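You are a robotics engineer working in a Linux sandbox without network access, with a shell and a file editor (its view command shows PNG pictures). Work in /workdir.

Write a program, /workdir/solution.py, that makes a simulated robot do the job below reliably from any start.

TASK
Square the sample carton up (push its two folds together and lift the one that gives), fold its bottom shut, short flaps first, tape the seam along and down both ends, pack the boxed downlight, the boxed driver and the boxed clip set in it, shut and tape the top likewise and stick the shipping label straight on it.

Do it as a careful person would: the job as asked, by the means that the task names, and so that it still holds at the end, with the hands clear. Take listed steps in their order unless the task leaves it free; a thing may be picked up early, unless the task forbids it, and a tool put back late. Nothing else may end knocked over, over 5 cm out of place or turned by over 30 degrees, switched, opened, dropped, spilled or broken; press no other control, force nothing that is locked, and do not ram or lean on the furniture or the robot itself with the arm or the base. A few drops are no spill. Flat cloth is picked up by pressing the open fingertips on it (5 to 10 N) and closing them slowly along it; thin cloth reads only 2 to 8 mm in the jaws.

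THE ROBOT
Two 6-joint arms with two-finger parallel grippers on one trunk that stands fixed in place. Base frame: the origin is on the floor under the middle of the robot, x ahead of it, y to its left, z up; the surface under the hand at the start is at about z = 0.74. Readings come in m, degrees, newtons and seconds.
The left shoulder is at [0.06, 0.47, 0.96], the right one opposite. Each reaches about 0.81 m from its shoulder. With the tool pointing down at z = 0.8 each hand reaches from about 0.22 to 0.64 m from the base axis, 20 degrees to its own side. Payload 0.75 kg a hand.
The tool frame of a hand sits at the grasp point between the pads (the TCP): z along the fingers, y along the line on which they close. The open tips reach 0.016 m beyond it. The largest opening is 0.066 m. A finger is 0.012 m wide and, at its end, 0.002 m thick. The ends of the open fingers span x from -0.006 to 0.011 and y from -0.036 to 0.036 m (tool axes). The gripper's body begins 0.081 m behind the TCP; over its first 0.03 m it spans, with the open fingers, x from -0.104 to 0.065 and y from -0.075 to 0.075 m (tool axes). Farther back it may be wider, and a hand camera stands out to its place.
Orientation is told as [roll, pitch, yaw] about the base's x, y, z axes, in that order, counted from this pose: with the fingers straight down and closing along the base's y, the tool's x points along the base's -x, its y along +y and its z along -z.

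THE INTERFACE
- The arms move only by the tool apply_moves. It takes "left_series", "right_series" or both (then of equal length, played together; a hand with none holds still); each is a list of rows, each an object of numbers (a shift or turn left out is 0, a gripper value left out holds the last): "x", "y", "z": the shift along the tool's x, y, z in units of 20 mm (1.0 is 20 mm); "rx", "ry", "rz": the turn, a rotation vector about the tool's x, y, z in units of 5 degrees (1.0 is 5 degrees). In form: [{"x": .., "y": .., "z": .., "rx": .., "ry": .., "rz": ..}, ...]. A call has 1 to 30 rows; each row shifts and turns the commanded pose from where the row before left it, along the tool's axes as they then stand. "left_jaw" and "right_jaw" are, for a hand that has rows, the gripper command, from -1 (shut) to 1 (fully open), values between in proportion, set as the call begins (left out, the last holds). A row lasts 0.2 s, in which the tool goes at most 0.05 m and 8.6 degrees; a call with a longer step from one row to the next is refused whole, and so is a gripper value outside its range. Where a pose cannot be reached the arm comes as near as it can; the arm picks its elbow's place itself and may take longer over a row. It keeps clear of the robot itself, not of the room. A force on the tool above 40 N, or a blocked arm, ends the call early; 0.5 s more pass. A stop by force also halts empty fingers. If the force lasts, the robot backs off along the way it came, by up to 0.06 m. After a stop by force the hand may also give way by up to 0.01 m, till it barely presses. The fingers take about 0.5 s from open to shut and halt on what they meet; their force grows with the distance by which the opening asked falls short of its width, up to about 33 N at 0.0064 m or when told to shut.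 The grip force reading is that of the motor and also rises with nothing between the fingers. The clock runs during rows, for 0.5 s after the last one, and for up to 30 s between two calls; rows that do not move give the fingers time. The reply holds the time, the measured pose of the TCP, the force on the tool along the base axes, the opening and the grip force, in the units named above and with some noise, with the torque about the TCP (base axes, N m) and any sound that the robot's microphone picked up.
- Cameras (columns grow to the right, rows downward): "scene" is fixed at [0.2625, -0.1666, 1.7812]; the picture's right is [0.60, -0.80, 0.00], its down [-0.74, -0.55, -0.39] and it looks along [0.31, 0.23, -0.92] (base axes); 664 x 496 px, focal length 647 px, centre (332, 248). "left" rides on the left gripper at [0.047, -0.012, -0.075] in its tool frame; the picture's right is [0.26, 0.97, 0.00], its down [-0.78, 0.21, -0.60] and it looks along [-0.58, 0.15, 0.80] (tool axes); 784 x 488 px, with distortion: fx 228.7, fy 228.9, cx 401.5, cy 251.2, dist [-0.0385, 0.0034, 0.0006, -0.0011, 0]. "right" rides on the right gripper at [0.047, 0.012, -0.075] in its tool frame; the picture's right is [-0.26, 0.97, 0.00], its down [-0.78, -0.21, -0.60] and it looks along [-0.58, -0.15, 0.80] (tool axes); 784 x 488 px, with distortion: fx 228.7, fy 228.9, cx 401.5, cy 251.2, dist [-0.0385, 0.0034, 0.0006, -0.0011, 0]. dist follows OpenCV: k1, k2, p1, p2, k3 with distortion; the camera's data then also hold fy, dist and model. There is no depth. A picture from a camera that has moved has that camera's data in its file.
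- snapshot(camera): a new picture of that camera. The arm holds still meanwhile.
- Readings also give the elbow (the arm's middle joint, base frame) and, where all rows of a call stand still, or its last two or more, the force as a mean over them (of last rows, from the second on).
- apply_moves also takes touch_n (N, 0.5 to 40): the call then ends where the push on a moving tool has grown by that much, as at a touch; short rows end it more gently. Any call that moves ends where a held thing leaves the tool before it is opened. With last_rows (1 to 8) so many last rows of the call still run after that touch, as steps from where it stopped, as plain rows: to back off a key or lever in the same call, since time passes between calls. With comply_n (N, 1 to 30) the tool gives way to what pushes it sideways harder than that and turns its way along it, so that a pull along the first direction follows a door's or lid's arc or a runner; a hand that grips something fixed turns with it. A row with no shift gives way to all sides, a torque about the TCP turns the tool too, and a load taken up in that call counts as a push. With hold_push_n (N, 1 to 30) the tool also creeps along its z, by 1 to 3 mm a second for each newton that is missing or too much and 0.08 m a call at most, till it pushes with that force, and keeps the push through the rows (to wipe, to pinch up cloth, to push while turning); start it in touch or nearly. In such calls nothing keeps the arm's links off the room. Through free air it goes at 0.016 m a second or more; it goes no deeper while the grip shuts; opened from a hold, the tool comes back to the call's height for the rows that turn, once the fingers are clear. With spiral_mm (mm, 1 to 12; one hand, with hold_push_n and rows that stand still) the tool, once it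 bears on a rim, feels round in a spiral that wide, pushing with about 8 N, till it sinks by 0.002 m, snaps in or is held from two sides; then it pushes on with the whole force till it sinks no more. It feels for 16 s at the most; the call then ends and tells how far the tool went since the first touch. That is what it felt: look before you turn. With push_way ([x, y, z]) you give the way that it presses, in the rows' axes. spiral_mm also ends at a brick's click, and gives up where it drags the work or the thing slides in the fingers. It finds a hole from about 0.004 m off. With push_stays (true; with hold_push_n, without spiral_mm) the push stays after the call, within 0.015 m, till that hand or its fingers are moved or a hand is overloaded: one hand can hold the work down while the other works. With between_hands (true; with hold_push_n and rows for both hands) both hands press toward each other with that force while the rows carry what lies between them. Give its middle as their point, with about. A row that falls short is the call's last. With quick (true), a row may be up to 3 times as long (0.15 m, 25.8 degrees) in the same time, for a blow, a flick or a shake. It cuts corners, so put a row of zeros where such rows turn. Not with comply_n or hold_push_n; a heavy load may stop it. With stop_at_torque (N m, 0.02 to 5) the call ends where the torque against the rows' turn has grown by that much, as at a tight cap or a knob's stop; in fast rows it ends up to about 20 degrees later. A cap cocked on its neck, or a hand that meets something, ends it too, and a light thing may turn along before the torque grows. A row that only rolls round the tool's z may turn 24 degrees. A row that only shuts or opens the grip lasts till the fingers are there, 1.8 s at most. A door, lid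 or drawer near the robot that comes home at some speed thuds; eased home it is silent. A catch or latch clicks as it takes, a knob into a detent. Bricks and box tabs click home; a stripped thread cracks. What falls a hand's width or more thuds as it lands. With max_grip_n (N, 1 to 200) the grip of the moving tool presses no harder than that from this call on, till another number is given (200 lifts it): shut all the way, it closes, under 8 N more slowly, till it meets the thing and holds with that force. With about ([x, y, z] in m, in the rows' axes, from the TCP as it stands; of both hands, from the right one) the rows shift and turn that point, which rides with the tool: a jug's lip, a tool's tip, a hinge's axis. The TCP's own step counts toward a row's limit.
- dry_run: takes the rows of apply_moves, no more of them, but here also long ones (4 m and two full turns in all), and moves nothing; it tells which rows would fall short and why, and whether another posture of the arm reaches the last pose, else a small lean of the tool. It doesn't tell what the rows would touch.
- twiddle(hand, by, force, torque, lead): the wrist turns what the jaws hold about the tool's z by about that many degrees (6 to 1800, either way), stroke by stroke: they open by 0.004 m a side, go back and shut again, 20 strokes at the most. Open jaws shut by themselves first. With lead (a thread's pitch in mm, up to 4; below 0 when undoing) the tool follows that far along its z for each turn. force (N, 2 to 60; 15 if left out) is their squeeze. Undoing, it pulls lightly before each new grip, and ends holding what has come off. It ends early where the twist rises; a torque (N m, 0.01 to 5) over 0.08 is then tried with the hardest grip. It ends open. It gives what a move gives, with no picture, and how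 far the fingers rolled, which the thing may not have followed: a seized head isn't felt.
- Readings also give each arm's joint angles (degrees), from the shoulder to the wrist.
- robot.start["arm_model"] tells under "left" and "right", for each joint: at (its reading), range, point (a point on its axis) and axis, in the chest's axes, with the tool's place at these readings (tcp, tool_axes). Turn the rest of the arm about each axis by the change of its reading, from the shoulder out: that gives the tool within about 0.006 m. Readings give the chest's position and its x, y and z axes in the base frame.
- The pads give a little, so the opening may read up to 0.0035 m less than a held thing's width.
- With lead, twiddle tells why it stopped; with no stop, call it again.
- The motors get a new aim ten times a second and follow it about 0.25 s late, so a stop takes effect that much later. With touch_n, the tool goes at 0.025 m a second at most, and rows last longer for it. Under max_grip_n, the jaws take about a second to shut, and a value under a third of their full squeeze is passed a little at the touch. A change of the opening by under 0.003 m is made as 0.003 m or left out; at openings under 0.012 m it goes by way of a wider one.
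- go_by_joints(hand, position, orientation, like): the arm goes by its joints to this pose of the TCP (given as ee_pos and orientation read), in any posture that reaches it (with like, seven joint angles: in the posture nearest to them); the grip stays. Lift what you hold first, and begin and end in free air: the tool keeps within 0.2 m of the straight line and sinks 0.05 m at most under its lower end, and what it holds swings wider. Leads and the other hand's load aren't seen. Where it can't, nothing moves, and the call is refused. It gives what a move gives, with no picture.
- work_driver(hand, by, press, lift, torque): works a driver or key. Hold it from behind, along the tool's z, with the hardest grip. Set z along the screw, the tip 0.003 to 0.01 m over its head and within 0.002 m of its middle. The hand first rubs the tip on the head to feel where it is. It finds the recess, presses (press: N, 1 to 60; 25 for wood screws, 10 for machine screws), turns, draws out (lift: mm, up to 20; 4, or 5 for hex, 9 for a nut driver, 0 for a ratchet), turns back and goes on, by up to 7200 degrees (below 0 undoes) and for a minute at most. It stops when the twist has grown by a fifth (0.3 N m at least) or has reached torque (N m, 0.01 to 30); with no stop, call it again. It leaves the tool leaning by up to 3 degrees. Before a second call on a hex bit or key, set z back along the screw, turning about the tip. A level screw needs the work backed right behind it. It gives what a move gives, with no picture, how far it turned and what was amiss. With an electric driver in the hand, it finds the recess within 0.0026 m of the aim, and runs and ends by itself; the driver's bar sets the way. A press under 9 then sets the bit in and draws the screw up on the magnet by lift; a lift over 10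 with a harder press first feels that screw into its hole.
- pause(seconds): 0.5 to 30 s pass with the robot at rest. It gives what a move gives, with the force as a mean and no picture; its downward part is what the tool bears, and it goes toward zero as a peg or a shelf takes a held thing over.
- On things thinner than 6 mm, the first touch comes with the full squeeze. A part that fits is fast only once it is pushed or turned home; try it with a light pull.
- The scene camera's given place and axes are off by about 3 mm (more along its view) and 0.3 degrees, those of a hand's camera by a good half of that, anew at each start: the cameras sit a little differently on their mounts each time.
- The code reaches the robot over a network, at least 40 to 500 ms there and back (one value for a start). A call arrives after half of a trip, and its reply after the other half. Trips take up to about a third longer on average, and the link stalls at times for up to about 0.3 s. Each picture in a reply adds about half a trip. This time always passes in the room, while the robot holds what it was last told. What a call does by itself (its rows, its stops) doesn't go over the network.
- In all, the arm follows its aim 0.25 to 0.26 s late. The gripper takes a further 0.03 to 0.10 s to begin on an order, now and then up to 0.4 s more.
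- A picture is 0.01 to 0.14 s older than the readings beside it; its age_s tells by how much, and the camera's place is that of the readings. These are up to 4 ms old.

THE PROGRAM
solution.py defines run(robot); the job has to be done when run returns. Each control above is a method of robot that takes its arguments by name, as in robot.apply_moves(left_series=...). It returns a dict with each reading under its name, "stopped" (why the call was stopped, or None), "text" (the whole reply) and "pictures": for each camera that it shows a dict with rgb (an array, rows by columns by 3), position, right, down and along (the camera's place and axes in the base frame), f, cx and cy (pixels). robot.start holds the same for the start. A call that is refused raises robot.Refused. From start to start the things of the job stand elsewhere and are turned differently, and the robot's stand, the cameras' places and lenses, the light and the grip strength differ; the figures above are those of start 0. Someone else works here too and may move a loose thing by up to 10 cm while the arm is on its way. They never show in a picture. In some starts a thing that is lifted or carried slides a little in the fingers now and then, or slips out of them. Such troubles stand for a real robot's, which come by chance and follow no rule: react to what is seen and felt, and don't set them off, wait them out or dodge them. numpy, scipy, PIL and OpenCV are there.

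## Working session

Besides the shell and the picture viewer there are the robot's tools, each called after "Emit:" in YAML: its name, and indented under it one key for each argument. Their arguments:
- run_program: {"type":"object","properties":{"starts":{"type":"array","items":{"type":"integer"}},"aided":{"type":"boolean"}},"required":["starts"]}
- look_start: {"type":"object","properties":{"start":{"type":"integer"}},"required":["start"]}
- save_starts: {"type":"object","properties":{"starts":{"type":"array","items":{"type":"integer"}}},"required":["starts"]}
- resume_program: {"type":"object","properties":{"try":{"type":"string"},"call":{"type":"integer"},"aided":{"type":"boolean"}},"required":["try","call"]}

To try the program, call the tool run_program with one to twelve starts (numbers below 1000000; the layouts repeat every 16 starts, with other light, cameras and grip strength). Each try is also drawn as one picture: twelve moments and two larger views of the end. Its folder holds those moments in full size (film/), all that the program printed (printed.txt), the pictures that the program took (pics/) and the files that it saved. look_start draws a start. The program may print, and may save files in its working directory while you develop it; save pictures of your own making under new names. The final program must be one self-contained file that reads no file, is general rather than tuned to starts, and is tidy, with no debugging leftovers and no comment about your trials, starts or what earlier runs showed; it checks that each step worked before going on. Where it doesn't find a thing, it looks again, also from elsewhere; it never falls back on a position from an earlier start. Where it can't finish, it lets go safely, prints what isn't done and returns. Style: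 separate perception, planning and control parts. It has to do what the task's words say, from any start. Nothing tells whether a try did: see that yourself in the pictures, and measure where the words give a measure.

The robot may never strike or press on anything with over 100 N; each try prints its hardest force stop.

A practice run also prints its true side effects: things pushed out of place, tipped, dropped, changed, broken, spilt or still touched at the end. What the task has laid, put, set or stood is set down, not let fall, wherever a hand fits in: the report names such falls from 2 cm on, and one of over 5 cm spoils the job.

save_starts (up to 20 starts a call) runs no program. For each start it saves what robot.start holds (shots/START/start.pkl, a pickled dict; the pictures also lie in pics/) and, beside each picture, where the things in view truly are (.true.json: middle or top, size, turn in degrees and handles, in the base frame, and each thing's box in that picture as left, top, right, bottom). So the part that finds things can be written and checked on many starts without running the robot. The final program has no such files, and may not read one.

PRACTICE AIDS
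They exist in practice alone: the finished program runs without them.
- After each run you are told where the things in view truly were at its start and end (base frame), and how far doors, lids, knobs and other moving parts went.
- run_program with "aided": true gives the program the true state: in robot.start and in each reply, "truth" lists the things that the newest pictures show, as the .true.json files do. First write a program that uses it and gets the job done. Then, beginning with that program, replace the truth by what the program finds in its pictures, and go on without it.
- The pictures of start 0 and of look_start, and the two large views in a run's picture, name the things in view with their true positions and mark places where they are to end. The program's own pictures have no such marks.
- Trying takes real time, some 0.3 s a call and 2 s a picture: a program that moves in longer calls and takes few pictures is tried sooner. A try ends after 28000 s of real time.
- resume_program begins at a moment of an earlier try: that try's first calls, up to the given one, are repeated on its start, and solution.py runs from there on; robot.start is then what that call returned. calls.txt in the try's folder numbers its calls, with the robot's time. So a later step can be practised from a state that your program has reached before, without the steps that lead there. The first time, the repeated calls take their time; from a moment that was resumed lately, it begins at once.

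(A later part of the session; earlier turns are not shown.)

```bash
cd /workdir; cat dev/harness.py; sed -n 1,140p dev/src/60_job.py
```

```text
"""Development harness: logs, truth, and job state at step boundaries (for resume_program)."""
import sys,os,pickle,glob,time,traceback,builtins
sys.path.insert(0,'/workdir/dev')
import numpy as np, prog, cmodel
from prog import *
from recast import recast
np.set_printoptions(suppress=True,linewidth=220,precision=1)
class Robot:
    def __init__(s,robot,dev): s._r,s._d=robot,dev; s.start=robot.start; s.Refused=robot.Refused
    def __getattr__(s,n):
        f=getattr(s._r,n); d=s._d
        def call(**k):
            d.calls+=1
            try: r=f(**k)
            except s.Refused as e: d.log('REFUSED',n,str(e)[:300]); raise
            d.last=r
            for cam,pic in (r.get('pictures') or {}).items():
                if cam in d.casts: pic['rgb']=recast(pic['rgb'],*d.casts[cam])
            if 'time_s' in r: d.time=r['time_s']
            if r.get('truth') and r.get('pictures'): d.merge(r['truth'])
            if r.get('heard'): d.log('HEARD',str(r['heard']).replace('a rip','R')[:160])
            if r.get('stopped'): d.log('STOPPED',r['stopped'][:300])
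            odd=[l for l in r['text'].split('\n') if not any(w in l.split(':')[0] for w in ('time_s','ee_pos','orientation','force','torque','opening','joint','elbow','chest','heard','stopped'))]
            if odd and n!='snapshot': d.log('TEXT',n,' | '.join(odd)[:400])
            return r
        return call
class Dev:
    def __init__(s): s.calls=0; s.time=0; s.ang={}; s.known={}; s.cp=None; s.views=[]; s.moves=[]; s.asks=[]; s.gauge=np.zeros(3); s.casts={}
    def log(s,*a):
        with open('log.txt','a') as f: builtins.print('%d/%.0f'%(s.calls,s.time),*a,file=f)
    def merge(s,truth):
        old=s.known.get('sample carton'); s.known.update({t['name']:t for t in truth}); cp=cmodel.cpose(truth,s.ang); new=s.known.get('sample carton')
        if cp is None and s.cp and old and new is not old: cp=(np.array(new['centre']),turn(Z,new.get('yaw',0)-old.get('yaw',0))@s.cp[1],-1)
        s.cp=cp or s.cp
    def saw(s,rig,view):
        s.views.append(dict(call=s.calls,camera=view.camera,truth=s.last.get('truth'),ang=dict(s.ang),cp=s.cp,arms={h:(a.joints,a.opening) for h,a in rig.arms.items()}))
        view.call=s.calls
        if view.camera in HANDS: a=rig.arms[view.camera]; s.moves.append((a.hand,a.led,a.joints,a.heading,a.planned,norm(a.push)+norm(a.twist)+a.weight,-s.calls,np.r_[a.force,a.torque]))
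    def moved(s,rig,arms,settle):
        for a in arms:
            if a.load and abs(a.opening-getattr(a,'was',a.opening))>0.005: s.log('   OPENING',a.hand,a.load,'%.1f -> %.1f'%(a.was*1000,a.opening*1000))
            a.was=a.opening if a.load else 0; a.load or a.__dict__.pop('was')
        for a in arms: s.moves.append((a.hand,a.led,a.joints,a.heading,a.planned,norm(a.push)+norm(a.twist)+a.weight,s.calls,np.r_[a.force,a.torque]))
    def true_carton(s):
        """middle, axes (length, width, toward top)"""
        o,R,_=s.cp; th=s.ang.get('th',2); return o+R@np.array([0,-0.085*cos(th),0.00175+0.085*sin(th)]),np.column_stack([R[:,1],R[:,2],R[:,0]])
    def carton(s,job,tag):
        c=getattr(job,'carton',None); t=''
        if c is not None: t='est %s yaw %.1f th %.0f up %s'%((c.frame.origin*1000).round().astype(int),c.frame.yaw%180,c.corner,c.upper.round().astype(int))
        if s.cp:
            m,A=s.true_carton(); t+=' | true %s yaw %.1f top %s %s'%((m*1000).round().astype(int),bearing(A[:,0])%180,(A[:,2]*100).round().astype(int),' '.join('%s=%.0f'%kv for kv in sorted(s.ang.items()) if abs(kv[1])>1.5))
        s.log('C',tag,t)
    def peek(s,job,tag,*keys,cam='scene',hands=True):
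        """an extra picture, only to log the truth"""
        job.rig.look(cam); s.carton(job,tag) if not keys else s.things(tag,*keys)
        if hands: s.hands(job)
    def hands(s,job,tag=''):
        s.log('   ',tag,*['%s %s miss %s F %s op %.0f q %s |'%(h[0],(a.pose.origin*1000).round().astype(int),(a.aim.offset_to(a.pose)*[1e3,1e3,1e3,1,1,1]).round().astype(int),a.force.round().astype(int),a.opening*1000,a.joints.round().astype(int)) for h,a in job.rig.arms.items() if norm(a.planned-PARKED)>5])
    def springs(s,a):
        P=Posture(a.hand,a.joints); t=-P.jacobian(P.tcp.origin).T@np.r_[a.force,a.torque]; d=a.led-a.joints-a.springs(a.joints,ZERO,ZERO)
        s.log('   K',a.hand[0],'F',a.force,'tau',t,'dq',d,'K',(t/np.radians(d)).round())
    def gun(s,job,tag,cams=('scene',)):
        """true roller and true in-hand turn against what the program believes, in the carton's frame"""
        for c in cams: job.rig.look(c)
        a=job.right; t=s.known['red tape gun']; G=a.pose@Frame(-ROLLER); c=np.array(t['centre']); d=unit(np.array(t['handles'][0])-c); w=np.degrees(cross(unit(G.axes@[-0.094,-0.017,0]),d))
        R=spin(w)@G.axes; m,A=s.true_carton(); F=standing(*m,job.carton.frame.yaw+wrap(bearing(A[:,0])-job.carton.frame.yaw,180)); E=job.carton.frame
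        s.log('G',tag,'true',(1000*(F.local(c+R@ROLLER)-LID*Z)).round().astype(int),'est',(1000*(E.local(a.pose.origin)-LID*Z)).round().astype(int),'aim',(1000*(E.local(a.aim.origin)-LID*Z)).round().astype(int),'turn',w@G.axes,'F',(a.force@E.axes).round().astype(int),'tw %.2f op %.1f'%(a.torque@a.tcp.axes[:,2],a.opening*1000),'box',(m*1000).round().astype(int),'%.0f'%F.yaw,'q',a.joints.round().astype(int))
    def things(s,tag,*keys):
        s.log('T',tag,*['%s %s yaw %s tilt %s'%(n,(np.array(t.get('centre',t.get('top')))*1000).round().astype(int),t.get('yaw'),t.get('tilt')) for n,t in s.known.items() if any(k in n for k in keys)])
    def guessed(s,job,guesses): s.asks.append((s.calls,list(guesses),job.scene.obstacles()))
    def here(s,job,name): s.mark(job,s.index,name)
    def trouble(s,job):
        e=sys.exc_info()[1]; s.log('TROUBLE',type(e).__name__,str(e)[:200],' '.join('%s:%d'%(f.name,f.lineno) for f in traceback.extract_tb(e.__traceback__)[1:6])); s.hands(job)
    def key(s,r): return np.r_[r['time_s'],r['left_ee_pos'],r['right_ee_pos']]
    def mark(s,job,index,name):
        job.rig.call('pause',seconds=0.5); robot=job.rig.robot; job.rig.robot=None
        pickle.dump((job,index,{k:v for k,v in s.__dict__.items() if k not in('last','views','moves','asks')}),open('/workdir/dev/state/%s.pkl'%'_'.join('%.4f'%v for v in s.key(s.last)),'wb'))
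        job.rig.robot=robot; s.log('=== MARK before',name)
    def resume(s,start):
        best=None
        for f in sorted(glob.glob('/workdir/dev/state/*.pkl'),key=os.path.getmtime):
            d=np.abs(np.array([float(v) for v in os.path.basename(f)[:-4].split('_')])-s.key(start)); e=d[0]/1.0+d[1:].max()/0.002
            if d[0]<5 and (best is None or e<=best[0]+0.02): best=(e,f)
        job,index,d=pickle.load(open(best[1],'rb')); s.__dict__.update(d); s.log('RESUMED %.2f'%best[0]); return job,index
def cast_of(robot,casts):
    for n,c in casts.items():
        st=pickle.load(open('/workdir/shots/%d/start.pkl'%n,'rb'))
        if all(np.allclose(st['pictures'][k]['position'],robot.start['pictures'][k]['position'],atol=3e-4) for k in st['pictures']): return dict(zip(('scene','left','right'),c))
    return {}
def run(robot,until=None,extra=None,skip=False,tries=3,steps=99,casts={}):
    dev=prog.DEV=Dev(); dev.casts=cast_of(robot,casts); dev.log('CASTS',dev.casts); t0=time.time(); wrapped=Robot(robot,dev)
    if robot.start.get('truth'): dev.merge(robot.start['truth'])
    if robot.start['time_s']>0: job,index=dev.resume(robot.start); job.rig.robot=wrapped; job.__dict__.setdefault('gun_start',job.gun_home or job.scene.gun)
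    else: job,index=Job(wrapped),0
    first=index
    try:
        while not skip and index<min(first+steps,len(job.steps())):
            words,step=job.steps()[index]; dev.index=index
            if until and until in words: break
            job.persist(step,tries=tries); index+=1
            dev.mark(job,index,job.steps()[index][0] if index<len(job.steps()) else 'end')
        if extra: extra(job,dev,lambda name:dev.mark(job,index,name))
    except Exception: dev.log('EXC',traceback.format_exc().splitlines()[-1])
    job.rig.robot=None
    pickle.dump(dict(job=job,views=dev.views,moves=dev.moves,asks=dev.asks,casts=dev.casts),open('dev.pkl','wb'))
    dev.log('END real %.0f s cpu %.0f s'%(time.time()-t0,time.process_time()))


# ======================================================================================
# The job
# ======================================================================================

def placed(frame, pairs):
    """Pairs of frames, given in another frame, as the paths of the two hands."""
    return {hand: [frame @ pair[i] for pair in pairs] for i, hand in enumerate(HANDS)}


class Job:
    """The steps of the job, and what is known of the things. A step may be begun anew after a trouble."""

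    def __init__(self, robot):
        self.rig = Rig(robot)
        self.left, self.right = self.rig.left, self.rig.right
        self.scene = self.work = self.carton = None
        self.expected, self.undone = [], []
        self.box_grip = self.label_grip = None
        self.gun_start = self.gun_home = self.gun_lift = self.hold = None

    def steps(self):
        return [("finding the things", self.learn_arms),
                ("making room", self.make_room),
                ("squaring the carton up", self.square_up),
                ("standing it up", self.stand_up),
                ("folding the bottom's short flaps", self.fold_short_flaps),
                ("shutting and taping the bottom", self.seal),
                ("turning the carton over", self.turn_over),
                *[("packing the " + name, partial(self.pack, name)) for name in BOX_SIZES],
                ("folding the top's short flaps", self.fold_short_flaps),
                ("shutting and taping the top", self.seal),
                ("laying the label on", self.lay_label),
                ("pressing the label on", self.press_label),
                ("putting the tape gun back", self.return_gun)]

    # ---- troubles

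    def persist(self, step, hands=HANDS, tries=3):
        """Does a step. After a trouble it lets go with these hands, looks at the carton, and begins anew."""
        for tried in range(1, tries + 1):
            try:
                if tried > 1 and self.scene:
                    self.see_carton()
                return step()
            except Exception as trouble:
                DEV.trouble(self)  #dev
                print("Trouble:", trouble)
                for hand in hands[::-1]:
                    self.let_go(hand)
                if tried == tries:
                    raise

    def let_go(self, hand):
        """Puts back what a hand still holds, opens it, backs it off and parks it."""
        rig, arm = self.rig, self.rig.arms[hand]
        with suppress(Trouble):
            if arm.load == "tape gun" and arm.opening > 0.012:
                self.put_gun_back()
            elif arm.load in BOX_SIZES and arm.opening > 0.02:
                spot = self.scene.boxes[arm.load]
                above = 0.2 * (not self.carton.lies and norm((arm.aim.origin - spot.frame.origin)[:2]) > 0.06)
                rig.move(**{hand: [arm.aim.shifted(Z * max(0.0, TABLE + 0.06 + above - arm.aim.origin[2]))]}, speed=0.08)
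                self.set_down(hand, spot, above)
        arm.unload()
        if not arm.parked:
            with suppress(Trouble):
                rig.grip(hand, min(WIDEST, arm.opening + 0.015))
                rig.move(**{hand: [arm.aim.pushing().shifted(0.01 * Z - 0.04 * arm.aim.axes[:, 2])]}, speed=0.05)
            with suppress(Trouble):
                self.park(hand)

    # ---- getting about

    def park(self, *hands):
        """Takes the hands up and out to their own sides."""
        for arm in (self.rig.arms[hand] for hand in hands if not self.rig.arms[hand].parked):
            home = self.rig.calibration.true_tcp(arm.hand, PARKED) @ arm.tool
            raised = arm.aim.pushing().shifted(Z * max(0.0, 1.06 - arm.aim.origin[2]))
            aside = raised.shifted((home.origin - raised.origin) * [0.5, 0.7, 0])
            paths = ([raised, home], [home]) if arm.planned[4] > 0 else ()
            for path in (*paths, [raised, aside], [aside], [raised]):
                if arm.can_hurry(path):
                    self.rig.move(**{arm.hand: path}, speed=FAST)
                    break
            self.rig.swing(arm.hand, PARKED)

    def approach(self, hand, path, opening=None):
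        """Takes a hand to the first frame of a path, high in free air, in a posture that suits all of it."""
        arm, jaws = self.rig.arms[hand], None if opening is None else {hand: opening}
        top = max(arm.aim.origin[2], path[0].origin[2])
        way = [frame.pushing().shifted(Z * (top - frame.origin[2])) for frame in (arm.aim, path[0])]
        if not arm.can_hurry(way + path[:1], path):
            self.park(hand)
            way = [path[0]]
            if not arm.can_hurry(path[:1], path):
                self.rig.swing(hand, arm.posture_for(path))
        self.rig.move(**{hand: way + path[:1]}, speed=FAST, jaws=jaws)

    # ---- looking

    def tour(self, hand, poses):
        """The views of a parked hand from those of the poses that it reaches."""
        views = []
        for pose in poses:
            if self.rig.arms[hand].can_hurry([pose]):
                self.rig.move(**{hand: [pose]}, speed=FAST, jaws={hand: WIDEST})
                views.append(self.rig.look(hand))
        self.park(hand)
        return views

    def search(self, what, find, near, views=None):
        """What find() makes of the views. Where that is nothing, the parked hands look again from elsewhere,
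        and then each camera is left out in turn, as one may be dazzled."""
        views = views or self.rig.look_around()
        found = find(views)
        for hand in sorted(HANDS, key=lambda hand: -SIDE[hand] * near[1]):
            if found is None and self.rig.arms[hand].parked:
                DEV.log("ELSEWHERE", what, hand, getattr(DEV, "fits", ""))  #dev
                views += self.tour(hand, lookouts(hand, near))
                found = find(views)
        for camera in Calibration.CAMERAS:
            others = [view for view in views if view.camera != camera]
            if found is None and 0 < len(others) < len(views):
                DEV.log("WITHOUT", what, camera)  #dev
                found = find(others)
        if found is None:
            raise Trouble(f"the {what} is not to be seen")
        return found

    def see_flat_carton(self):
        find = partial(find_flat_carton, near=place_of(self.carton.frame), screen=self.scene.obstacles())
        place = self.search("flat carton", find, self.carton.frame.origin)
        self.carton = flat_carton(*place)
        DEV.carton(self, "flat")  #dev
        return place

    def see_carton(self, views=None):
        """Looks whether the carton has become as expected or is as it was, and how it stands."""
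```

```bash
cd /workdir; sed -n 1,420p dev/src/30_perception.py
```

```text
# ======================================================================================
# Perception: pictures, colours and outlines
# ======================================================================================

@dataclass(frozen=True)
class Colour:
    """A colour as log(R/G) and log(G/B), counted from the table's, which cancels light and cast."""
    chroma: tuple
    stray: float
    strongest: float = 3.5
    dimmest: float = 0.28
    on_dark: bool = False
    stickers: bool = False
    pale: bool = False


CARD = Colour((0.16, 0.19), 0.06)
WHITE = Colour((-0.033, -0.072), 0.045, strongest=2.8, dimmest=0.45, pale=True)
PAPER = Colour((-0.045, -0.10), 0.05, strongest=2.0, dimmest=0.8, on_dark=True, pale=True)
BLUE = Colour((-0.42, -0.5), 0.14, dimmest=0.15, stickers=True)
YELLOW = Colour((0.12, 1.05), 0.17, stickers=True)
HUB = Colour((0.7, -0.03), 0.13, dimmest=0.2, on_dark=True)
GLOSSY_RED = Colour((0.15, -0.12), 0.3, strongest=9.0, dimmest=0.22, on_dark=True)
TAPE = Colour((0.36, 0.46), 0.1, dimmest=0.2)

# The top view on which pictures are laid out; where things lie on it, and how far a falling gun may tumble.
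CELL = 0.004
PLAN_X, PLAN_Y = np.arange(0.12, 0.92, CELL), np.arange(-0.9, 0.58, CELL)
GRID = np.dstack(np.meshgrid(PLAN_X, PLAN_Y, indexing="ij"))
WORK_AREA = (np.abs(GRID[..., 0] - 0.47) < 0.27) & (GRID[..., 1] > -0.66)
WIDE_AREA = (GRID[..., 0] > 0.2) & (GRID[..., 1] < 0.2)


def chroma_of(rgb):
    return -np.diff(np.log(cv2.GaussianBlur(rgb, (0, 0), 0.7) + 4), axis=2)


class View:
    """One picture, with its colours, the place of its camera, and each arm's joints and opening."""

    def __init__(self, camera, picture, arms):
        self.camera, self.arms = camera, arms
        axes = Rotation.from_matrix(np.column_stack([picture[k] for k in ("right", "down", "along")])).as_matrix()
        self.given = self.frame = Frame(picture["position"], axes)
        self.focal = np.array([picture["f"], picture.get("fy", picture["f"])])
        self.centre = np.array([picture["cx"], picture["cy"]]) - 0.5
        self.distortion = np.array(picture.get("dist", [0.0] * 5), float)
        self.rgb = np.asarray(picture["rgb"], np.float32)[..., :3]
        soft = cv2.GaussianBlur(self.rgb, (0, 0), 0.7) + 4
        self.light, self.chroma, self.burnt = soft.mean(2), chroma_of(self.rgb), soft[..., 0] > 253
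        self.lit = self.light > min(75, 0.5 * np.percentile(self.light, 90))
        self.tint, self.level, self.bias = np.zeros(2), 160.0, 0.0
        self.clear = np.ones(self.light.shape, np.uint8)

    def project(self, points, frame=None):
        p = (frame or self.frame).local(np.atleast_2d(points))
        x, y = (p[:, :2] / np.maximum(p[:, 2:], 0.4 * np.linalg.norm(p, axis=1)[:, None])).T
        k1, k2, p1, p2, k3 = self.distortion
        r = x * x + y * y
        s = 1 + r * (k1 + r * (k2 + r * k3))
        bent = [x * s + 2 * p1 * x * y + p2 * (r + 2 * x * x), y * s + p1 * (r + 2 * y * y) + 2 * p2 * x * y]
        return np.column_stack(bent) * self.focal + self.centre

    def rays(self, pixels):
        straight = cv2.undistortPoints(((pixels - self.centre) / self.focal)[:, None], np.eye(3), self.distortion)
        return np.insert(straight[:, 0], 2, 1.0, axis=1) @ self.frame.axes.T

    def sees(self, points, border=3):
        p, at = self.frame.local(np.atleast_2d(points)), self.project(points)
        inside = (at > border) & (at < np.array(self.light.shape[::-1]) - 1 - border)
        return (p[:, 2] > 0.42 * np.linalg.norm(p, axis=1)) & inside.all(1)

    def covered(self, solids):
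        """The pixels that these solids cover."""
        image = np.zeros(self.light.shape, np.uint8)
        for part in solids.blocks():
            skin = Solids([part]).skin(0.03)
            ahead = self.frame.local(skin)[:, 2] > 0.003
            if ahead.sum() >= 3:
                cv2.fillConvexPoly(image, cv2.convexHull(np.rint(self.project(skin[ahead])).astype(np.int32)), 1)
        return image

    def blind_to(self, solids):
        """This view without the pixels on and close to these solids."""
        view = copy.copy(self)
        view.clear = self.clear * (1 - cv2.dilate(self.covered(solids), np.ones((5, 5), np.uint8)))
        return view

    def seen_from(self, frame):
        view = copy.copy(self)
        view.frame = frame
        return view

    def shows(self, point):
        return bool(self.sees(point)[0] and self.clear[tuple(self.project(point)[0, ::-1].astype(int))])

    def plan(self, image, height):
        """The image laid out on the table's top view at a height; zero where it shows nothing."""
        points = np.insert(GRID, 2, height, axis=2).reshape(-1, 3)
        at = np.where(self.sees(points)[:, None], self.project(points), -9).astype(np.float32)
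        return cv2.remap(image.astype(np.float32), at.reshape(len(PLAN_X), -1, 2), None, cv2.INTER_LINEAR)

    def guess_tint(self):
        """The table's colour, found as the one that stands beside the carton's in the picture."""
        lit = self.plan(self.lit, TABLE) > 0.5
        chroma, burnt = self.plan(self.chroma, TABLE)[lit], self.plan(self.burnt, TABLE)[lit] > 0
        bins = np.arange(-0.505, 0.9, 0.01)
        counts = cv2.GaussianBlur(np.histogram2d(*chroma.T, bins=[bins, bins])[0], (0, 0), 1.5)
        da, db = (round(c / 0.01) for c in CARD.chroma)
        both = counts[:-da, :-db] * counts[da:, db:]
        tint = bins[list(np.unravel_index(both.argmax(), both.shape))] + 0.005
        card = (np.abs(chroma - tint - CARD.chroma) < 0.05).all(1)
        if card.sum() <= 300:
            return np.full(2, np.nan)
        tint = np.median(chroma[card], 0) - CARD.chroma
        table = (np.abs(chroma - tint) < [0.15, 0.05]).all(1) & ~burnt
        if burnt[card].mean() > 0.2 and table.sum() > 300:
            tint[0] = np.median(chroma[table, 0])
        return tint

    def set_tint(self, tint):
        self.tint, self.chroma = tint, chroma_of(self.unclipped(*tint + PAPER.chroma))
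        table = self.light[self.bare_table()]
        if len(table) > 2000:
            self.level = float(np.percentile(table, 60))

    def unclipped(self, a, b):
        """The picture with burnt-out green and blue raised to what a thing of this chroma would have there."""
        white, clipped = np.exp([a, 0, -b], dtype=np.float32), self.rgb > 249
        full = white * np.where(clipped, 255 / white.min(), self.rgb / white).min(2, keepdims=True)
        return np.where(clipped & [False, True, True], np.fmax(self.rgb, full), self.rgb)

    def shades(self, ratio):
        """The two measures of colour, counted from the table's. Burnt-out red is made up to this ratio of the two."""
        a, b = np.moveaxis(self.chroma - self.tint.astype(np.float32), 2, 0)
        return np.where(self.burnt, np.maximum(a, ratio * b), a), b

    def bare_table(self):
        a, b = self.shades(0.8)
        return (np.abs(a) < 0.045) & (np.abs(b) < 0.055) & self.lit

    def layer(self, colour):
        """For each pixel, how much it has of the colour, and how sure that is: the robot is dark."""
        ca, cb = colour.chroma
        a, b = self.shades(ca / cb if abs(cb) > 0.05 else 0.0)
        size = math.hypot(ca, cb)
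        along, across = (ca * a + cb * b) / size ** 2, (cb * a - ca * b) / size
        light = self.light / self.level
        share = (np.clip(along, 0, 1) * np.clip(2 - np.abs(across) / colour.stray / (0.7 + 0.3 * np.abs(along)), 0, 1)
                 * np.clip(2 * (colour.strongest - along) + 1, 0, 1) * np.clip((light - colour.dimmest) / 0.1 + 1, 0, 1))
        if colour.pale:
            share = np.where(self.burnt, np.clip(b / cb, 0, 1), share)
        share[self.light > 256] = colour.pale
        if colour.stickers:
            around = cv2.morphologyEx((share > 0.6).astype(np.uint8), cv2.MORPH_CLOSE, np.ones((3, 3), np.uint8))
            outlines = cv2.findContours(around, cv2.RETR_EXTERNAL, cv2.CHAIN_APPROX_SIMPLE)[0]
            around = cv2.drawContours(around, [cv2.convexHull(outline) for outline in outlines], -1, 1, -1)
            share = np.maximum(share, cv2.erode(around, np.ones((3, 3), np.uint8)))
        sure = np.maximum(np.clip((light - max(colour.dimmest, 0.42)) / 0.1 + 0.5, 0, 1), share > 0.8)
        return share, self.clear * (np.ones_like(sure) if colour.on_dark else sure)


class Edges:
    """Where a colour really ends in a view, near samples of the outline that some solids would have."""
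    FLANK = 4

    def __init__(self, view, layer, solids, reach, screen=None):
        eye, focal = view.frame.origin, view.focal[0]
        which, local, outward = solids.outline(eye, 6 / focal, 1.5 / focal)
        rays = solids.points(which, local) - eye
        keep = view.sees(eye + rays)
        if screen is not None:
            keep &= screen.hits(eye, rays) > 0.995
        which, local, outward, rays = which[keep], local[keep], outward[keep], rays[keep]
        at = view.project(eye + rays)
        normal = (view.project(eye + rays + 1e-4 * np.cross(outward, rays)) - at)[:, ::-1] * [1, -1]
        normal *= np.sign(((view.project(eye + rays + 1e-4 * outward) - at) * normal).sum(1))[:, None]
        normal /= np.linalg.norm(normal, axis=1)[:, None] + 1e-12
        found, good, plain = self.scan(layer, at, normal, reach)
        self.view, self.expected = view, int((plain | good).sum())
        self.which, self.local, self.normal = which[good], local[good], normal[good]
        self.found = (at + found[:, None] * normal)[good]

    def scan(self, layer, at, normal, reach):
        """Along each normal: how far out the step lies, whether it is one, and whether one could show."""
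        w = self.FLANK
        steps = np.arange(-reach - w, reach + w + 1)
        line = (at[:, None] + steps[None, :, None] * normal[:, None])[..., ::-1].transpose(2, 0, 1)
        share, sure = (map_coordinates(image, line, order=1) for image in layer)
        total = np.cumsum(np.pad((2 * share - 1) * sure, ((0, 0), (1, 0))), 1)
        mid = np.arange(w, len(steps) - w)
        score = (total[:, mid] - total[:, mid - w] - total[:, mid + w + 1] + total[:, mid + 1]) / (2 * w)
        best = np.argmax(score - 0.15 * np.abs(steps[mid]) / reach, 1)
        rows, window = np.arange(len(best))[:, None], mid[best][:, None] + np.arange(-w, w + 1)
        step = share[rows, window]
        high, low = step[:, :2].mean(1)[:, None], step[:, -2:].mean(1)[:, None]
        width = np.clip((step[:, 1:-1] - low) / np.maximum(high - low, 0.1), -0.2, 1.2).sum(1)
        good = (score[rows[:, 0], best] > 0.5) & (sure[rows, window].min(1) > 0.3)
        return steps[mid[best]] - w + 0.5 + width, good, sure[:, reach:reach + 2 * w + 1].min(1) > 0.5

    def agreeing(self, solids, frame, pixels, metres):
        """How many of the edges found lie this near to the outline of the solids."""
        far = np.linalg.norm(solids.points(self.which, self.local) - frame.origin, axis=1)
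        return int((np.abs(self.misses(solids, frame)) < np.maximum(pixels, metres * self.view.focal[0] / far)).sum())

    def misses(self, solids, frame=None):
        """By how many pixels the outline of the solids lies outside the edges found."""
        at = self.view.project(solids.points(self.which, self.local), frame)
        return ((at - self.found) * self.normal).sum(1) - self.view.bias


def robust_fit(misses, numbers, prior, spread, noise):
    """The numbers near the prior that make most misses small, and how uncertain each of them stays."""
    for _ in range(2):
        miss = misses(numbers)
        slope = np.column_stack([(misses(numbers + 1e-3 * step) - miss) / 1e-3 for step in np.diag(spread)])
        change = np.zeros(len(numbers))
        for widen in (4, 3, 2, 1.5, 1, 1, 1):
            weight = 0.3 / ((widen * noise) ** 2 + (miss + slope @ change) ** 2)
            normal = slope.T @ (weight[:, None] * slope) + np.eye(len(numbers))
            change = np.linalg.solve(normal, (prior - numbers) / spread - slope.T @ (weight * miss))
        numbers = numbers + change * spread
    return numbers, np.sqrt(np.diag(np.linalg.inv(normal))) * spread


@dataclass
class Fit:
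    """A fitted shape: its numbers, their uncertainty, and how much of its outline the pictures bear out."""
    numbers: np.ndarray
    doubt: np.ndarray
    matched: int
    expected: int

    @property
    def share(self):
        return self.matched / max(self.expected, 1)

    @property
    def merit(self):
        return self.matched - 0.5 * (self.expected - self.matched)


def fit_outline(views, colours, shape, prior, spread, reaches=(12, 6, 4), screen=None, slack=0.0, start=None,
                camera=lambda view, numbers: view.frame):
    """Fits the numbers from which shape() makes solids, one set for each colour, to the views."""
    prior, spread = np.array(prior, float), np.array(spread, float)
    layers = [(view, k, view.layer(colour)) for view in views for k, colour in enumerate(colours)]
    numbers = prior if start is None else start

    def misses(values):
        parts, frames = shape(values), {view: camera(view, values) for view in views}
        return np.concatenate([found.misses(parts[k], frames[view]) for view, k, found in edges])

    for reach in reaches:
        solids = shape(numbers)
        others = [[part for part in solids + [screen] if part is not None and part is not own] for own in solids]
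        screens = [sum(parts[1:], parts[0]) if parts else None for parts in others]
        edges = [(view, k, Edges(view.seen_from(camera(view, numbers)), layer, solids[k], reach, screens[k]))
                 for view, k, layer in layers]
        numbers, doubt = robust_fit(misses, numbers, prior, spread, max(0.5, reach / 8))
    solids = shape(numbers)
    matched = sum(found.agreeing(solids[k], camera(view, numbers), 0.45 * reaches[-1], slack) for view, k, found in edges)
    return Fit(numbers, doubt, matched, sum(found.expected for *_, found in edges))


def shadow(solids, eye, height, middle, radius=None):
    """What the solids cover on the top view at a height, seen from the eye, in cells round the middle."""
    cells = []
    for centre, axes, half in solids.blocks():
        rays = centre + (CORNERS * half) @ axes.T - eye
        spots = eye + rays * ((height - eye[2]) / np.minimum(rays[:, 2:], -0.03))
        cells.append(np.clip((spots - middle)[:, 1::-1] / CELL, -90, 90))
    radius = radius or int(np.abs(cells).max()) + 8
    image = np.zeros((2 * radius + 1, 2 * radius + 1), np.uint8)
    for spots in cells:
        cv2.fillConvexPoly(image, cv2.convexHull(np.rint((spots + radius) * 8).astype(np.int32)), 1, shift=3)
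    return image


def peaks(scores, yaws, count):
    """The x, y and yaw of the highest scores on the top view, well apart from each other."""
    places = []
    while len(places) < count and scores.max() > 0:
        k, i, j = np.unravel_index(scores.argmax(), scores.shape)
        places.append(np.array([PLAN_X[i], PLAN_Y[j], yaws[k]]))
        scores[:, np.hypot(*(GRID - places[-1][:2]).T).T < 0.05] = 0
    return places


def cover_score(plan, solids, eye, height, middle):
    """For each cell: how well the solids, moved there from the middle, cover what the plan holds."""
    inside = shadow(solids, eye, height, middle)
    rim = cv2.dilate(inside, np.ones((7, 7), np.uint8)) - inside
    core = cv2.erode(inside, np.ones((9, 9), np.uint8))
    return cv2.filter2D(plan, -1, (inside - 0.7 * core - rim).astype(np.float32), borderType=cv2.BORDER_CONSTANT)


def evidence(view, colour, height):
    share, sure = view.layer(colour)
    return view.plan((2 * share - 1) * sure, height)


def search_table(views, colours, shape, height, yaws, count, area=WORK_AREA):
    """The likeliest places of a low thing, from a top view in which the steepest looks count most."""
    steep = [(1 + ((GRID - view.frame.origin[:2]) ** 2).sum(2) / (view.frame.origin[2] - height) ** 2) ** -3
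             * view.plan(view.clear, height) for view in views]
    plans = [(sum(weight * evidence(view, colour, height) for view, weight in zip(views, steep))
              / (sum(steep) + 0.05)).astype(np.float32) for colour in colours]
    scores = [sum(cover_score(plan, solids, 100 * Z, height, ZERO) for plan, solids in zip(plans, shape([0, 0, yaw])))
              for yaw in yaws]
    return peaks(np.array(scores) * area, yaws, count)


def search_near(views, colours, shape, height, yaws, near, within, count=1):
    """The likeliest places of a thing near a given one, from its outline as each camera would see it."""
    middle = np.r_[near[:2], height]
    plans = [(view.frame.origin, k, evidence(view, colour, height)) for view in views for k, colour in enumerate(colours)]
    scores = []
    for yaw in yaws:
        parts = shape([*near[:2], yaw])
        scores.append(sum(cover_score(plan, parts[k], eye, height, middle) for eye, k, plan in plans))
    scores = np.array(scores)
    scores[:, np.hypot(*(GRID - near[:2]).T).T > within] = 0
    return peaks(scores, yaws, count)


# ======================================================================================
# Perception: where the hands and the cameras truly are
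# ======================================================================================

class Calibration:
    """Each arm's joint offsets, foot and camera mount, the scene camera's error, and the cameras' colours."""
    ARM_SPREAD = [2, 0.6, 0.6, 3, 2, 4] + [0.003] * 3 + [0.0016] * 3 + [0.18] * 3
    SCENE_SPREAD = [0.004] * 3 + [0.3] * 3
    SPREAD = np.array(ARM_SPREAD * 2 + SCENE_SPREAD + [0.5] * 3)
    CAMERAS = HANDS + ("scene",)

    def __init__(self, numbers=None):
        self.numbers = np.zeros(len(self.SPREAD)) if numbers is None else numbers
        self.tints = {}

    def of_arm(self, hand):
        """Joint offsets, shift of the foot, error of the camera's mount."""
        first = HANDS.index(hand) * len(self.ARM_SPREAD)
        return np.split(self.numbers[first:first + len(self.ARM_SPREAD)], [6, 9])

    def true_tcp(self, hand, joints):
        offsets, foot, _ = self.of_arm(hand)
        return Posture(hand, joints + offsets).tcp.shifted(foot)

    def camera_frame(self, view):
        if view.camera == "scene":
            return view.given.nudged(self.numbers[-9:-3])
        joints = view.arms[view.camera][0]
        mount = Posture(view.camera, joints).tcp.inverse() @ view.given
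        return self.true_tcp(view.camera, joints) @ mount.nudged(self.of_arm(view.camera)[2])

    def edge_bias(self, view):
        return self.numbers[-3:][self.CAMERAS.index(view.camera)]

    def correct(self, view):
        view.frame, view.bias = self.camera_frame(view), self.edge_bias(view)
        left, right = (arm_solids(hand, joints + self.of_arm(hand)[0], opening).placed(Frame(self.of_arm(hand)[1]))
                       for hand, (joints, opening) in view.arms.items())
        view.clear = 1 - view.covered(left + right)
        view.set_tint(self.tints[view.camera] if view.camera in self.tints else view.guess_tint())
        return view

    def learn_tints(self, views):
        for camera in {view.camera for view in views}:
            self.tints[camera] = np.nanmedian([view.guess_tint() for view in views if view.camera == camera], 0)


def aim_camera(view, solids):
    """Moves a view's camera till the solids of card fit its picture; gives the edges that it then finds."""
    layer, start, change = view.layer(CARD), view.frame, np.zeros(6)
    for reach in (40, 25, 12, 6, 4):
        view.frame = start.nudged(change)
        edges = Edges(view, layer, solids, reach)
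        change, _ = robust_fit(lambda c: edges.misses(solids, start.nudged(c)), change, np.zeros(6),
                               np.array([0.01] * 3 + [3.0] * 3), max(0.5, reach / 8))
    return edges


def calibrate(calibration, views, place):
    """Fits the calibration and the flat carton's x, y and yaw together, to views of that carton.

    Gives the carton's place and, for each view, the share of the outline that then fits.
    """
    def misses(values):
        trial, solids = Calibration(values[3:]), flat_carton(*values[:3]).solids()
        return np.concatenate([found.misses(solids, trial.camera_frame(found.view)) + found.view.bias
                               - trial.edge_bias(found.view) for found in edges])

    calibration.learn_tints(views)
    prior, spread = np.r_[place, np.zeros(len(Calibration.SPREAD))], np.r_[0.02, 0.02, 3.0, Calibration.SPREAD]
    numbers = np.r_[place, calibration.numbers]
    edges = [aim_camera(calibration.correct(view), flat_carton(*place).solids()) for view in views]
    for noise, reach in ((3.0, 8), (0.8, 4), (0.4, 4)):
        numbers, _ = robust_fit(misses, numbers, prior, spread, noise)
        calibration.numbers, solids = numbers[3:], flat_carton(*numbers[:3]).solids()
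        edges = [Edges(calibration.correct(view), view.layer(CARD), solids, reach) for view in views]
    return numbers[:3], [(np.abs(found.misses(solids)) < 1.5).sum() / max(found.expected, 30) for found in edges]


# ======================================================================================
# Perception: the things
# ======================================================================================

BOX_COLOURS = {"downlight": WHITE, "driver": BLUE, "clip set": YELLOW}
GUN_COLOURS = [HUB, HUB, HUB, replace(TAPE, on_dark=True)]


def nearest_views(views, point, count=7):
    return sorted((view for view in views if view.sees(point)[0]),
                  key=lambda view: norm(view.frame.origin - point) + 1.0 * (not view.shows(point)))[:count]
```

```bash
cd /workdir; grep -n "def learn_arms" -A48 dev/src/60_job.py; sed -n 420,520p dev/src/30_perception.py; head -20 runs/117_start434/calls.txt; cat dev/off.py
```

```text
205:    def learn_arms(self):
206-        """Finds out where the hands truly are from many views of the flat carton, and finds the things."""
207-        rig = self.rig
208-        views = [rig.look("scene")]
209-        for hand in HANDS:
210-            rig.swing(hand, PARKED)
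211-        views += rig.look_around()
212-        rig.calibration.learn_tints(views)
213-        place = guess_flat_carton([rig.calibration.correct(view) for view in views])
214-        for hand in HANDS:
215-            views += self.tour(hand, calibration_tour(hand, np.r_[place[:2], TABLE]))
216-        place, shares = calibrate(rig.calibration, views, place)
217-        DEV.log("cal", place * [1000, 1000, 1], (np.array(shares) * 100).astype(int), *[rig.calibration.of_arm(h)[0] for h in HANDS])  #dev
218-        if sorted(shares)[3] < 0.55:
219-            raise Trouble("the views of the carton do not agree")
220-        self.carton = flat_carton(*place)
221-        DEV.carton(self, "flat")  #dev
222-        left, right = (np.array([0.45, y, TABLE]) for y in (0.25, -0.35))
223-        self.scene = Scene(*find_table(views), self.search("label", find_label, right, views),
224-                           self.search("tape gun", find_gun, right, views), {})
225-        for name in BOX_SIZES:
226-            self.scene.boxes[name] = self.search(name, partial(find_box, name=name, papers=self.scene.papers()), left, views)
227-        self.gun_start = self.scene.gun
228-        DEV.log("table", self.scene.front, self.scene.left, self.scene.leaflet.origin * 1000)  #dev
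229-
230-    # ---- making room
231-
232-    def make_room(self):
233-        """Sets the boxes aside and slides the flat carton to where both arms can open it."""
234-        views = self.rig.look_around()
235-        for name in BOX_SIZES:
236-            self.see_box(name, views)
237-        self.work = choose_work_place(self.scene)
238-        start, goal = self.see_flat_carton(), choose_flat_place(self.scene, self.work)
239-        zone = work_zone(self.scene, [start, (start + goal) / 2, goal])
240-        astray = [name for name, box in self.scene.boxes.items()
241-                  if zone.distance(box.solids().skin()).min() < 0 or not is_handy(self.scene, name, box)]
242-        while astray:
243-            moved = next((name for name in astray if self.set_aside(name, zone)), None)
244-            if moved:
245-                astray.remove(moved)
246-            elif not any(self.hand_over(name) or self.draw_in(name) for name in astray):
247-                raise Trouble(f"the {astray[0]} cannot be set aside")
248-        self.park("left")
249-        start = self.see_flat_carton()
250-        if norm((start - goal) / [0.012, 0.015, 5]) > 1:
251-            self.slide_flat_carton(start, goal)
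252-            if norm((self.see_flat_carton() - goal) / [0.025, 0.03, 10]) > 1:
253-                raise Trouble("the flat carton has not slid to its place")

def fit_place(views, colours, shape, height, place, screen=None, lenient=False, least=0.65):
    """The fit of x, y and yaw from a rough place, or None. The smaller the share that fits, the more edges it takes."""
    views = nearest_views(views, np.r_[place[:2], height])
    if not views:
        return None
    reaches, slack = ((12, 8, 6), 0.004) if lenient else ((12, 6, 4), 0.0018)
    fit = fit_outline(views, colours, shape, place, [0.012, 0.012, 6], reaches, screen, slack)
    enough = fit.share > least and fit.matched >= max(15, 340 - 500 * fit.share)
    return fit if enough and fit.doubt[:2].max() < 0.003 else None


def locate(views, colours, shapes, height, yaws, near=None, screen=None, area=WORK_AREA):
    """Finds a thing on the table, near a place or anywhere. It may lie in several ways, each with its shape.

    Gives the number of the way and the thing's x, y and yaw, or None.
    """
    def guesses(shape):
        for spot in search_table(views, colours, shape, height, yaws, 5, area) if near is None else [near]:
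            yield spot
            close = nearest_views(views, np.r_[spot[:2], height], 3)
            yield from close and search_near(close, colours, shape, height, yaws, spot, 0.06 if near is None else 0.14)

    found, trials = [], ((False, 0.65, 1.0), (True, 0.52, 0.65)) if near is None else ((True, 0.65, 1.0),)
    for way, shape in enumerate(shapes):
        for guess in guesses(shape):
            for lenient, least, worth in trials:
                fit = fit_place(views, colours, shape, height, guess, screen, lenient, least)
                if fit:
                    DEV.fit = fit if not found or worth * fit.share > max(found)[0] else DEV.fit  #dev
                    found.append((worth * fit.share, way, tuple(fit.numbers)))
                    break
            if found and max(found)[0] > 0.85:
                return way, fit.numbers
    return (max(found)[1], np.array(max(found)[2])) if found else None


def flat_shape(place):
    return [flat_carton(*place).solids()]


def guess_flat_carton(views):
    """Roughly the flat carton's x, y and yaw, from views whose cameras are not yet known well."""
    found = find_flat_carton([view for view in views if view.camera == "scene"])
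    return search_table(views, [CARD], flat_shape, TABLE, np.arange(30, 151, 4), 1)[0] if found is None else found


def find_flat_carton(views, near=None, screen=None):
    """The flat carton's x, y and yaw, or None."""
    found = locate(views, [CARD], [flat_shape], TABLE, np.arange(30, 151, 4), near, screen)
    return found and found[1]


def find_box(views, name, papers, near=None, floor=TABLE, screen=None):
    """The named box where it lies, on a broad or on a narrow side, or None. A white one does not show against papers."""
    if BOX_COLOURS[name] is WHITE:
        views = [view.blind_to(papers) for view in views]
    length, wide, high = BOX_SIZES[name]
    sizes = [(length, wide, high), (length, high, wide)]
    shapes = [lambda v, size=size: [lying_box(size, *v, floor).solids()] for size in sizes]
    found = locate(views, [BOX_COLOURS[name]], shapes, floor + 0.8 * high, np.arange(0, 180, 9), near, screen)
    return found and lying_box(sizes[found[0]], *found[1], floor)


def box_in_sight(view, name, box, screen):
    """The share of a box's top, as far as the view shows it, that has the box's colour."""
    spots = np.array(list(itertools.product(np.linspace(-0.45, 0.45, 15), np.linspace(-0.45, 0.45, 7), [0.5])))
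    shares = shown_at(view, view.layer(BOX_COLOURS[name])[0], box.frame.at(spots * box.size), screen).compressed()
    return np.mean(shares > 0.3) if len(shares) else 1.0


def gun_parts(frame):
    """The parts of the gun as they show from above; the strip of tape does so only when the gun stands on edge."""
    tape = GUN_TAPE if abs(frame.axes[2, 2]) < 0.5 else GUN_ROLL
    return [part.placed(frame) for part in [GUN_HANDLE, *GUN_HUBS, tape, GUN_PLATE]]


def find_gun(views, near=None, screen=None):
    """The frame of the tape gun, however it rests on the table, or None."""
    shapes = [lambda v, rest=rest: gun_parts(resting_gun(*v, rest)) for rest in GUN_RESTS]
    found = locate(views, GUN_COLOURS, shapes, TABLE + 0.045, np.arange(-180, 180, 8), near, screen, WIDE_AREA)
    return found and resting_gun(*found[1], GUN_RESTS[found[0]])


def shows_gun(view, gun, screen):
    """Whether a view shows red where the gun's handle or its hub should be. It need not show the rest."""
    handle = [(x, GUN_GRIP.origin[1], 0.0) for x in np.linspace(-0.14, -0.06, 6)]
    hub = [np.r_[ROLL, math.copysign(TAPE_HALF, gun.axes[2, 2])] + 0.015 * level(way) for way in range(0, 360, 60)]
    reds = [shown_at(view, view.layer(HUB)[0], gun.at(spots), screen).compressed() for spots in (handle, hub)]
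    return any(len(red) > 3 and red.min() > 0.5 for red in reds)


def find_label(views):
    """The frame of the label on its feeder, or None. It is the white patch with the dark feeder round it."""
    height, yaws = TABLE + FEEDER_HEIGHT, np.arange(-60, 61, 6)
    paper = sum(view.plan(view.layer(PAPER)[0] * view.clear, height) for view in views)
    dark = sum(view.plan((view.light < 0.55 * view.level) * view.clear, height) for view in views)
    scores = []
    for yaw in yaws:
        white, feeder = (shadow(part.placed(standing(0, 0, height, yaw)), 100 * Z, height, ZERO, 32).astype(np.float32)
                         for part in (LABEL, FEEDER))
1 0.1 s snapshot
2 2.6 s go_by_joints
3 4.8 s go_by_joints
4 6.4 s pause
5 6.5 s snapshot
6 6.8 s snapshot
7 7.1 s snapshot
8 9.8 s apply_moves
9 11.4 s pause
10 11.5 s snapshot
11 14.5 s apply_moves
12 16.0 s pause
13 16.1 s snapshot
14 18.9 s apply_moves
15 20.4 s pause
16 20.6 s snapshot
17 23.9 s apply_moves
18 25.4 s pause
19 25.6 s snapshot
20 28.3 s apply_moves
"""offline helpers: load the views of a run"""
import sys; sys.path.insert(0,'/workdir/dev')
from prog import *
import prog,pickle,glob,json,time,cmodel,os
from PIL import Image
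from recast import recast
np.set_printoptions(suppress=True,linewidth=220,precision=1)
def rundir(r): return r if r.startswith('/') else '/workdir/runs/'+r if os.path.isdir('/workdir/runs/'+r) else sorted(glob.glob('/workdir/runs/%s*'%r))[-1]
class Run:
    def __init__(s,r):
        s.dir=rundir(r); d=pickle.load(open(s.dir+'/dev.pkl','rb')); s.job,s.meta,s.moves=d['job'],d['views'],d['moves']; s.cal=s.job.rig.calibration; s.asks=d.get('asks'); s.casts=d.get('casts',{})
        s.files=[f for f in sorted(glob.glob(s.dir+'/pics/*.png'),key=lambda f:int(os.path.basename(f).split('_')[0])) if not os.path.basename(f).startswith('000')][-len(s.meta):]
    def view(s,i,correct=True):
        m=s.meta[i]; f=s.files[i]; pic=json.load(open(f[:-4]+'.json')); pic['rgb']=np.array(Image.open(f)); assert m['camera'] in f
        if m['camera'] in s.casts: pic['rgb']=recast(pic['rgb'],*s.casts[m['camera']])
        v=View(m['camera'],pic,m['arms']); v.meta=m; v.call=m['call']; v.age=pic.get('age_s')
        s.cal.correct(v)
        return v
    def at(s,call): return s.view([m['call'] for m in s.meta].index(call))
    def truth(s,upto=None):
        out={}
        for m in s.meta[:upto]: out.update({t['name']:t for t in m['truth'] or []})
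        return out
def draw(view,*solids,scale=1,im=None):
    im=cv2.resize(view.rgb.astype('u1'),None,fx=scale,fy=scale,interpolation=cv2.INTER_CUBIC) if im is None else im
    for S,c in zip(solids,[(0,0,255),(0,255,0),(255,0,255),(0,255,255),(255,255,0),(255,0,0)]*3):
        which,local,_=S.outline(view.frame.origin,3/view.focal[0],1.5/view.focal[0]); P=S.points(which,local)
        if len(P):
            for u in view.project(P[view.sees(P)]): cv2.circle(im,(int((u[0]+.5)*scale),int((u[1]+.5)*scale)),1 if scale>1 else 0,c,-1)
    return im
def crop(view,im,point,w,h,scale=1):
    u=(view.project(point)[0]*scale).astype(int); im=np.pad(im,((h,h),(w,w),(0,0))); u=np.clip(u,0,np.array(im.shape[1::-1])-2*np.array([w,h]))+[w,h]
    return im[u[1]-h//2:u[1]+h//2,u[0]-w//2:u[0]+w//2]
def sheet(ims,cols,name='m'):
    h=max(i.shape[0] for i in ims); w=max(i.shape[1] for i in ims); ims=[np.pad(i,((0,h-i.shape[0]),(0,w-i.shape[1]),(0,0))) for i in ims]
    ims+=[ims[0]*0]*(-len(ims)%cols)
    Image.fromarray(np.vstack([np.hstack(ims[i:i+cols]) for i in range(0,len(ims),cols)])).save('/workdir/pics/%s.png'%name)
```

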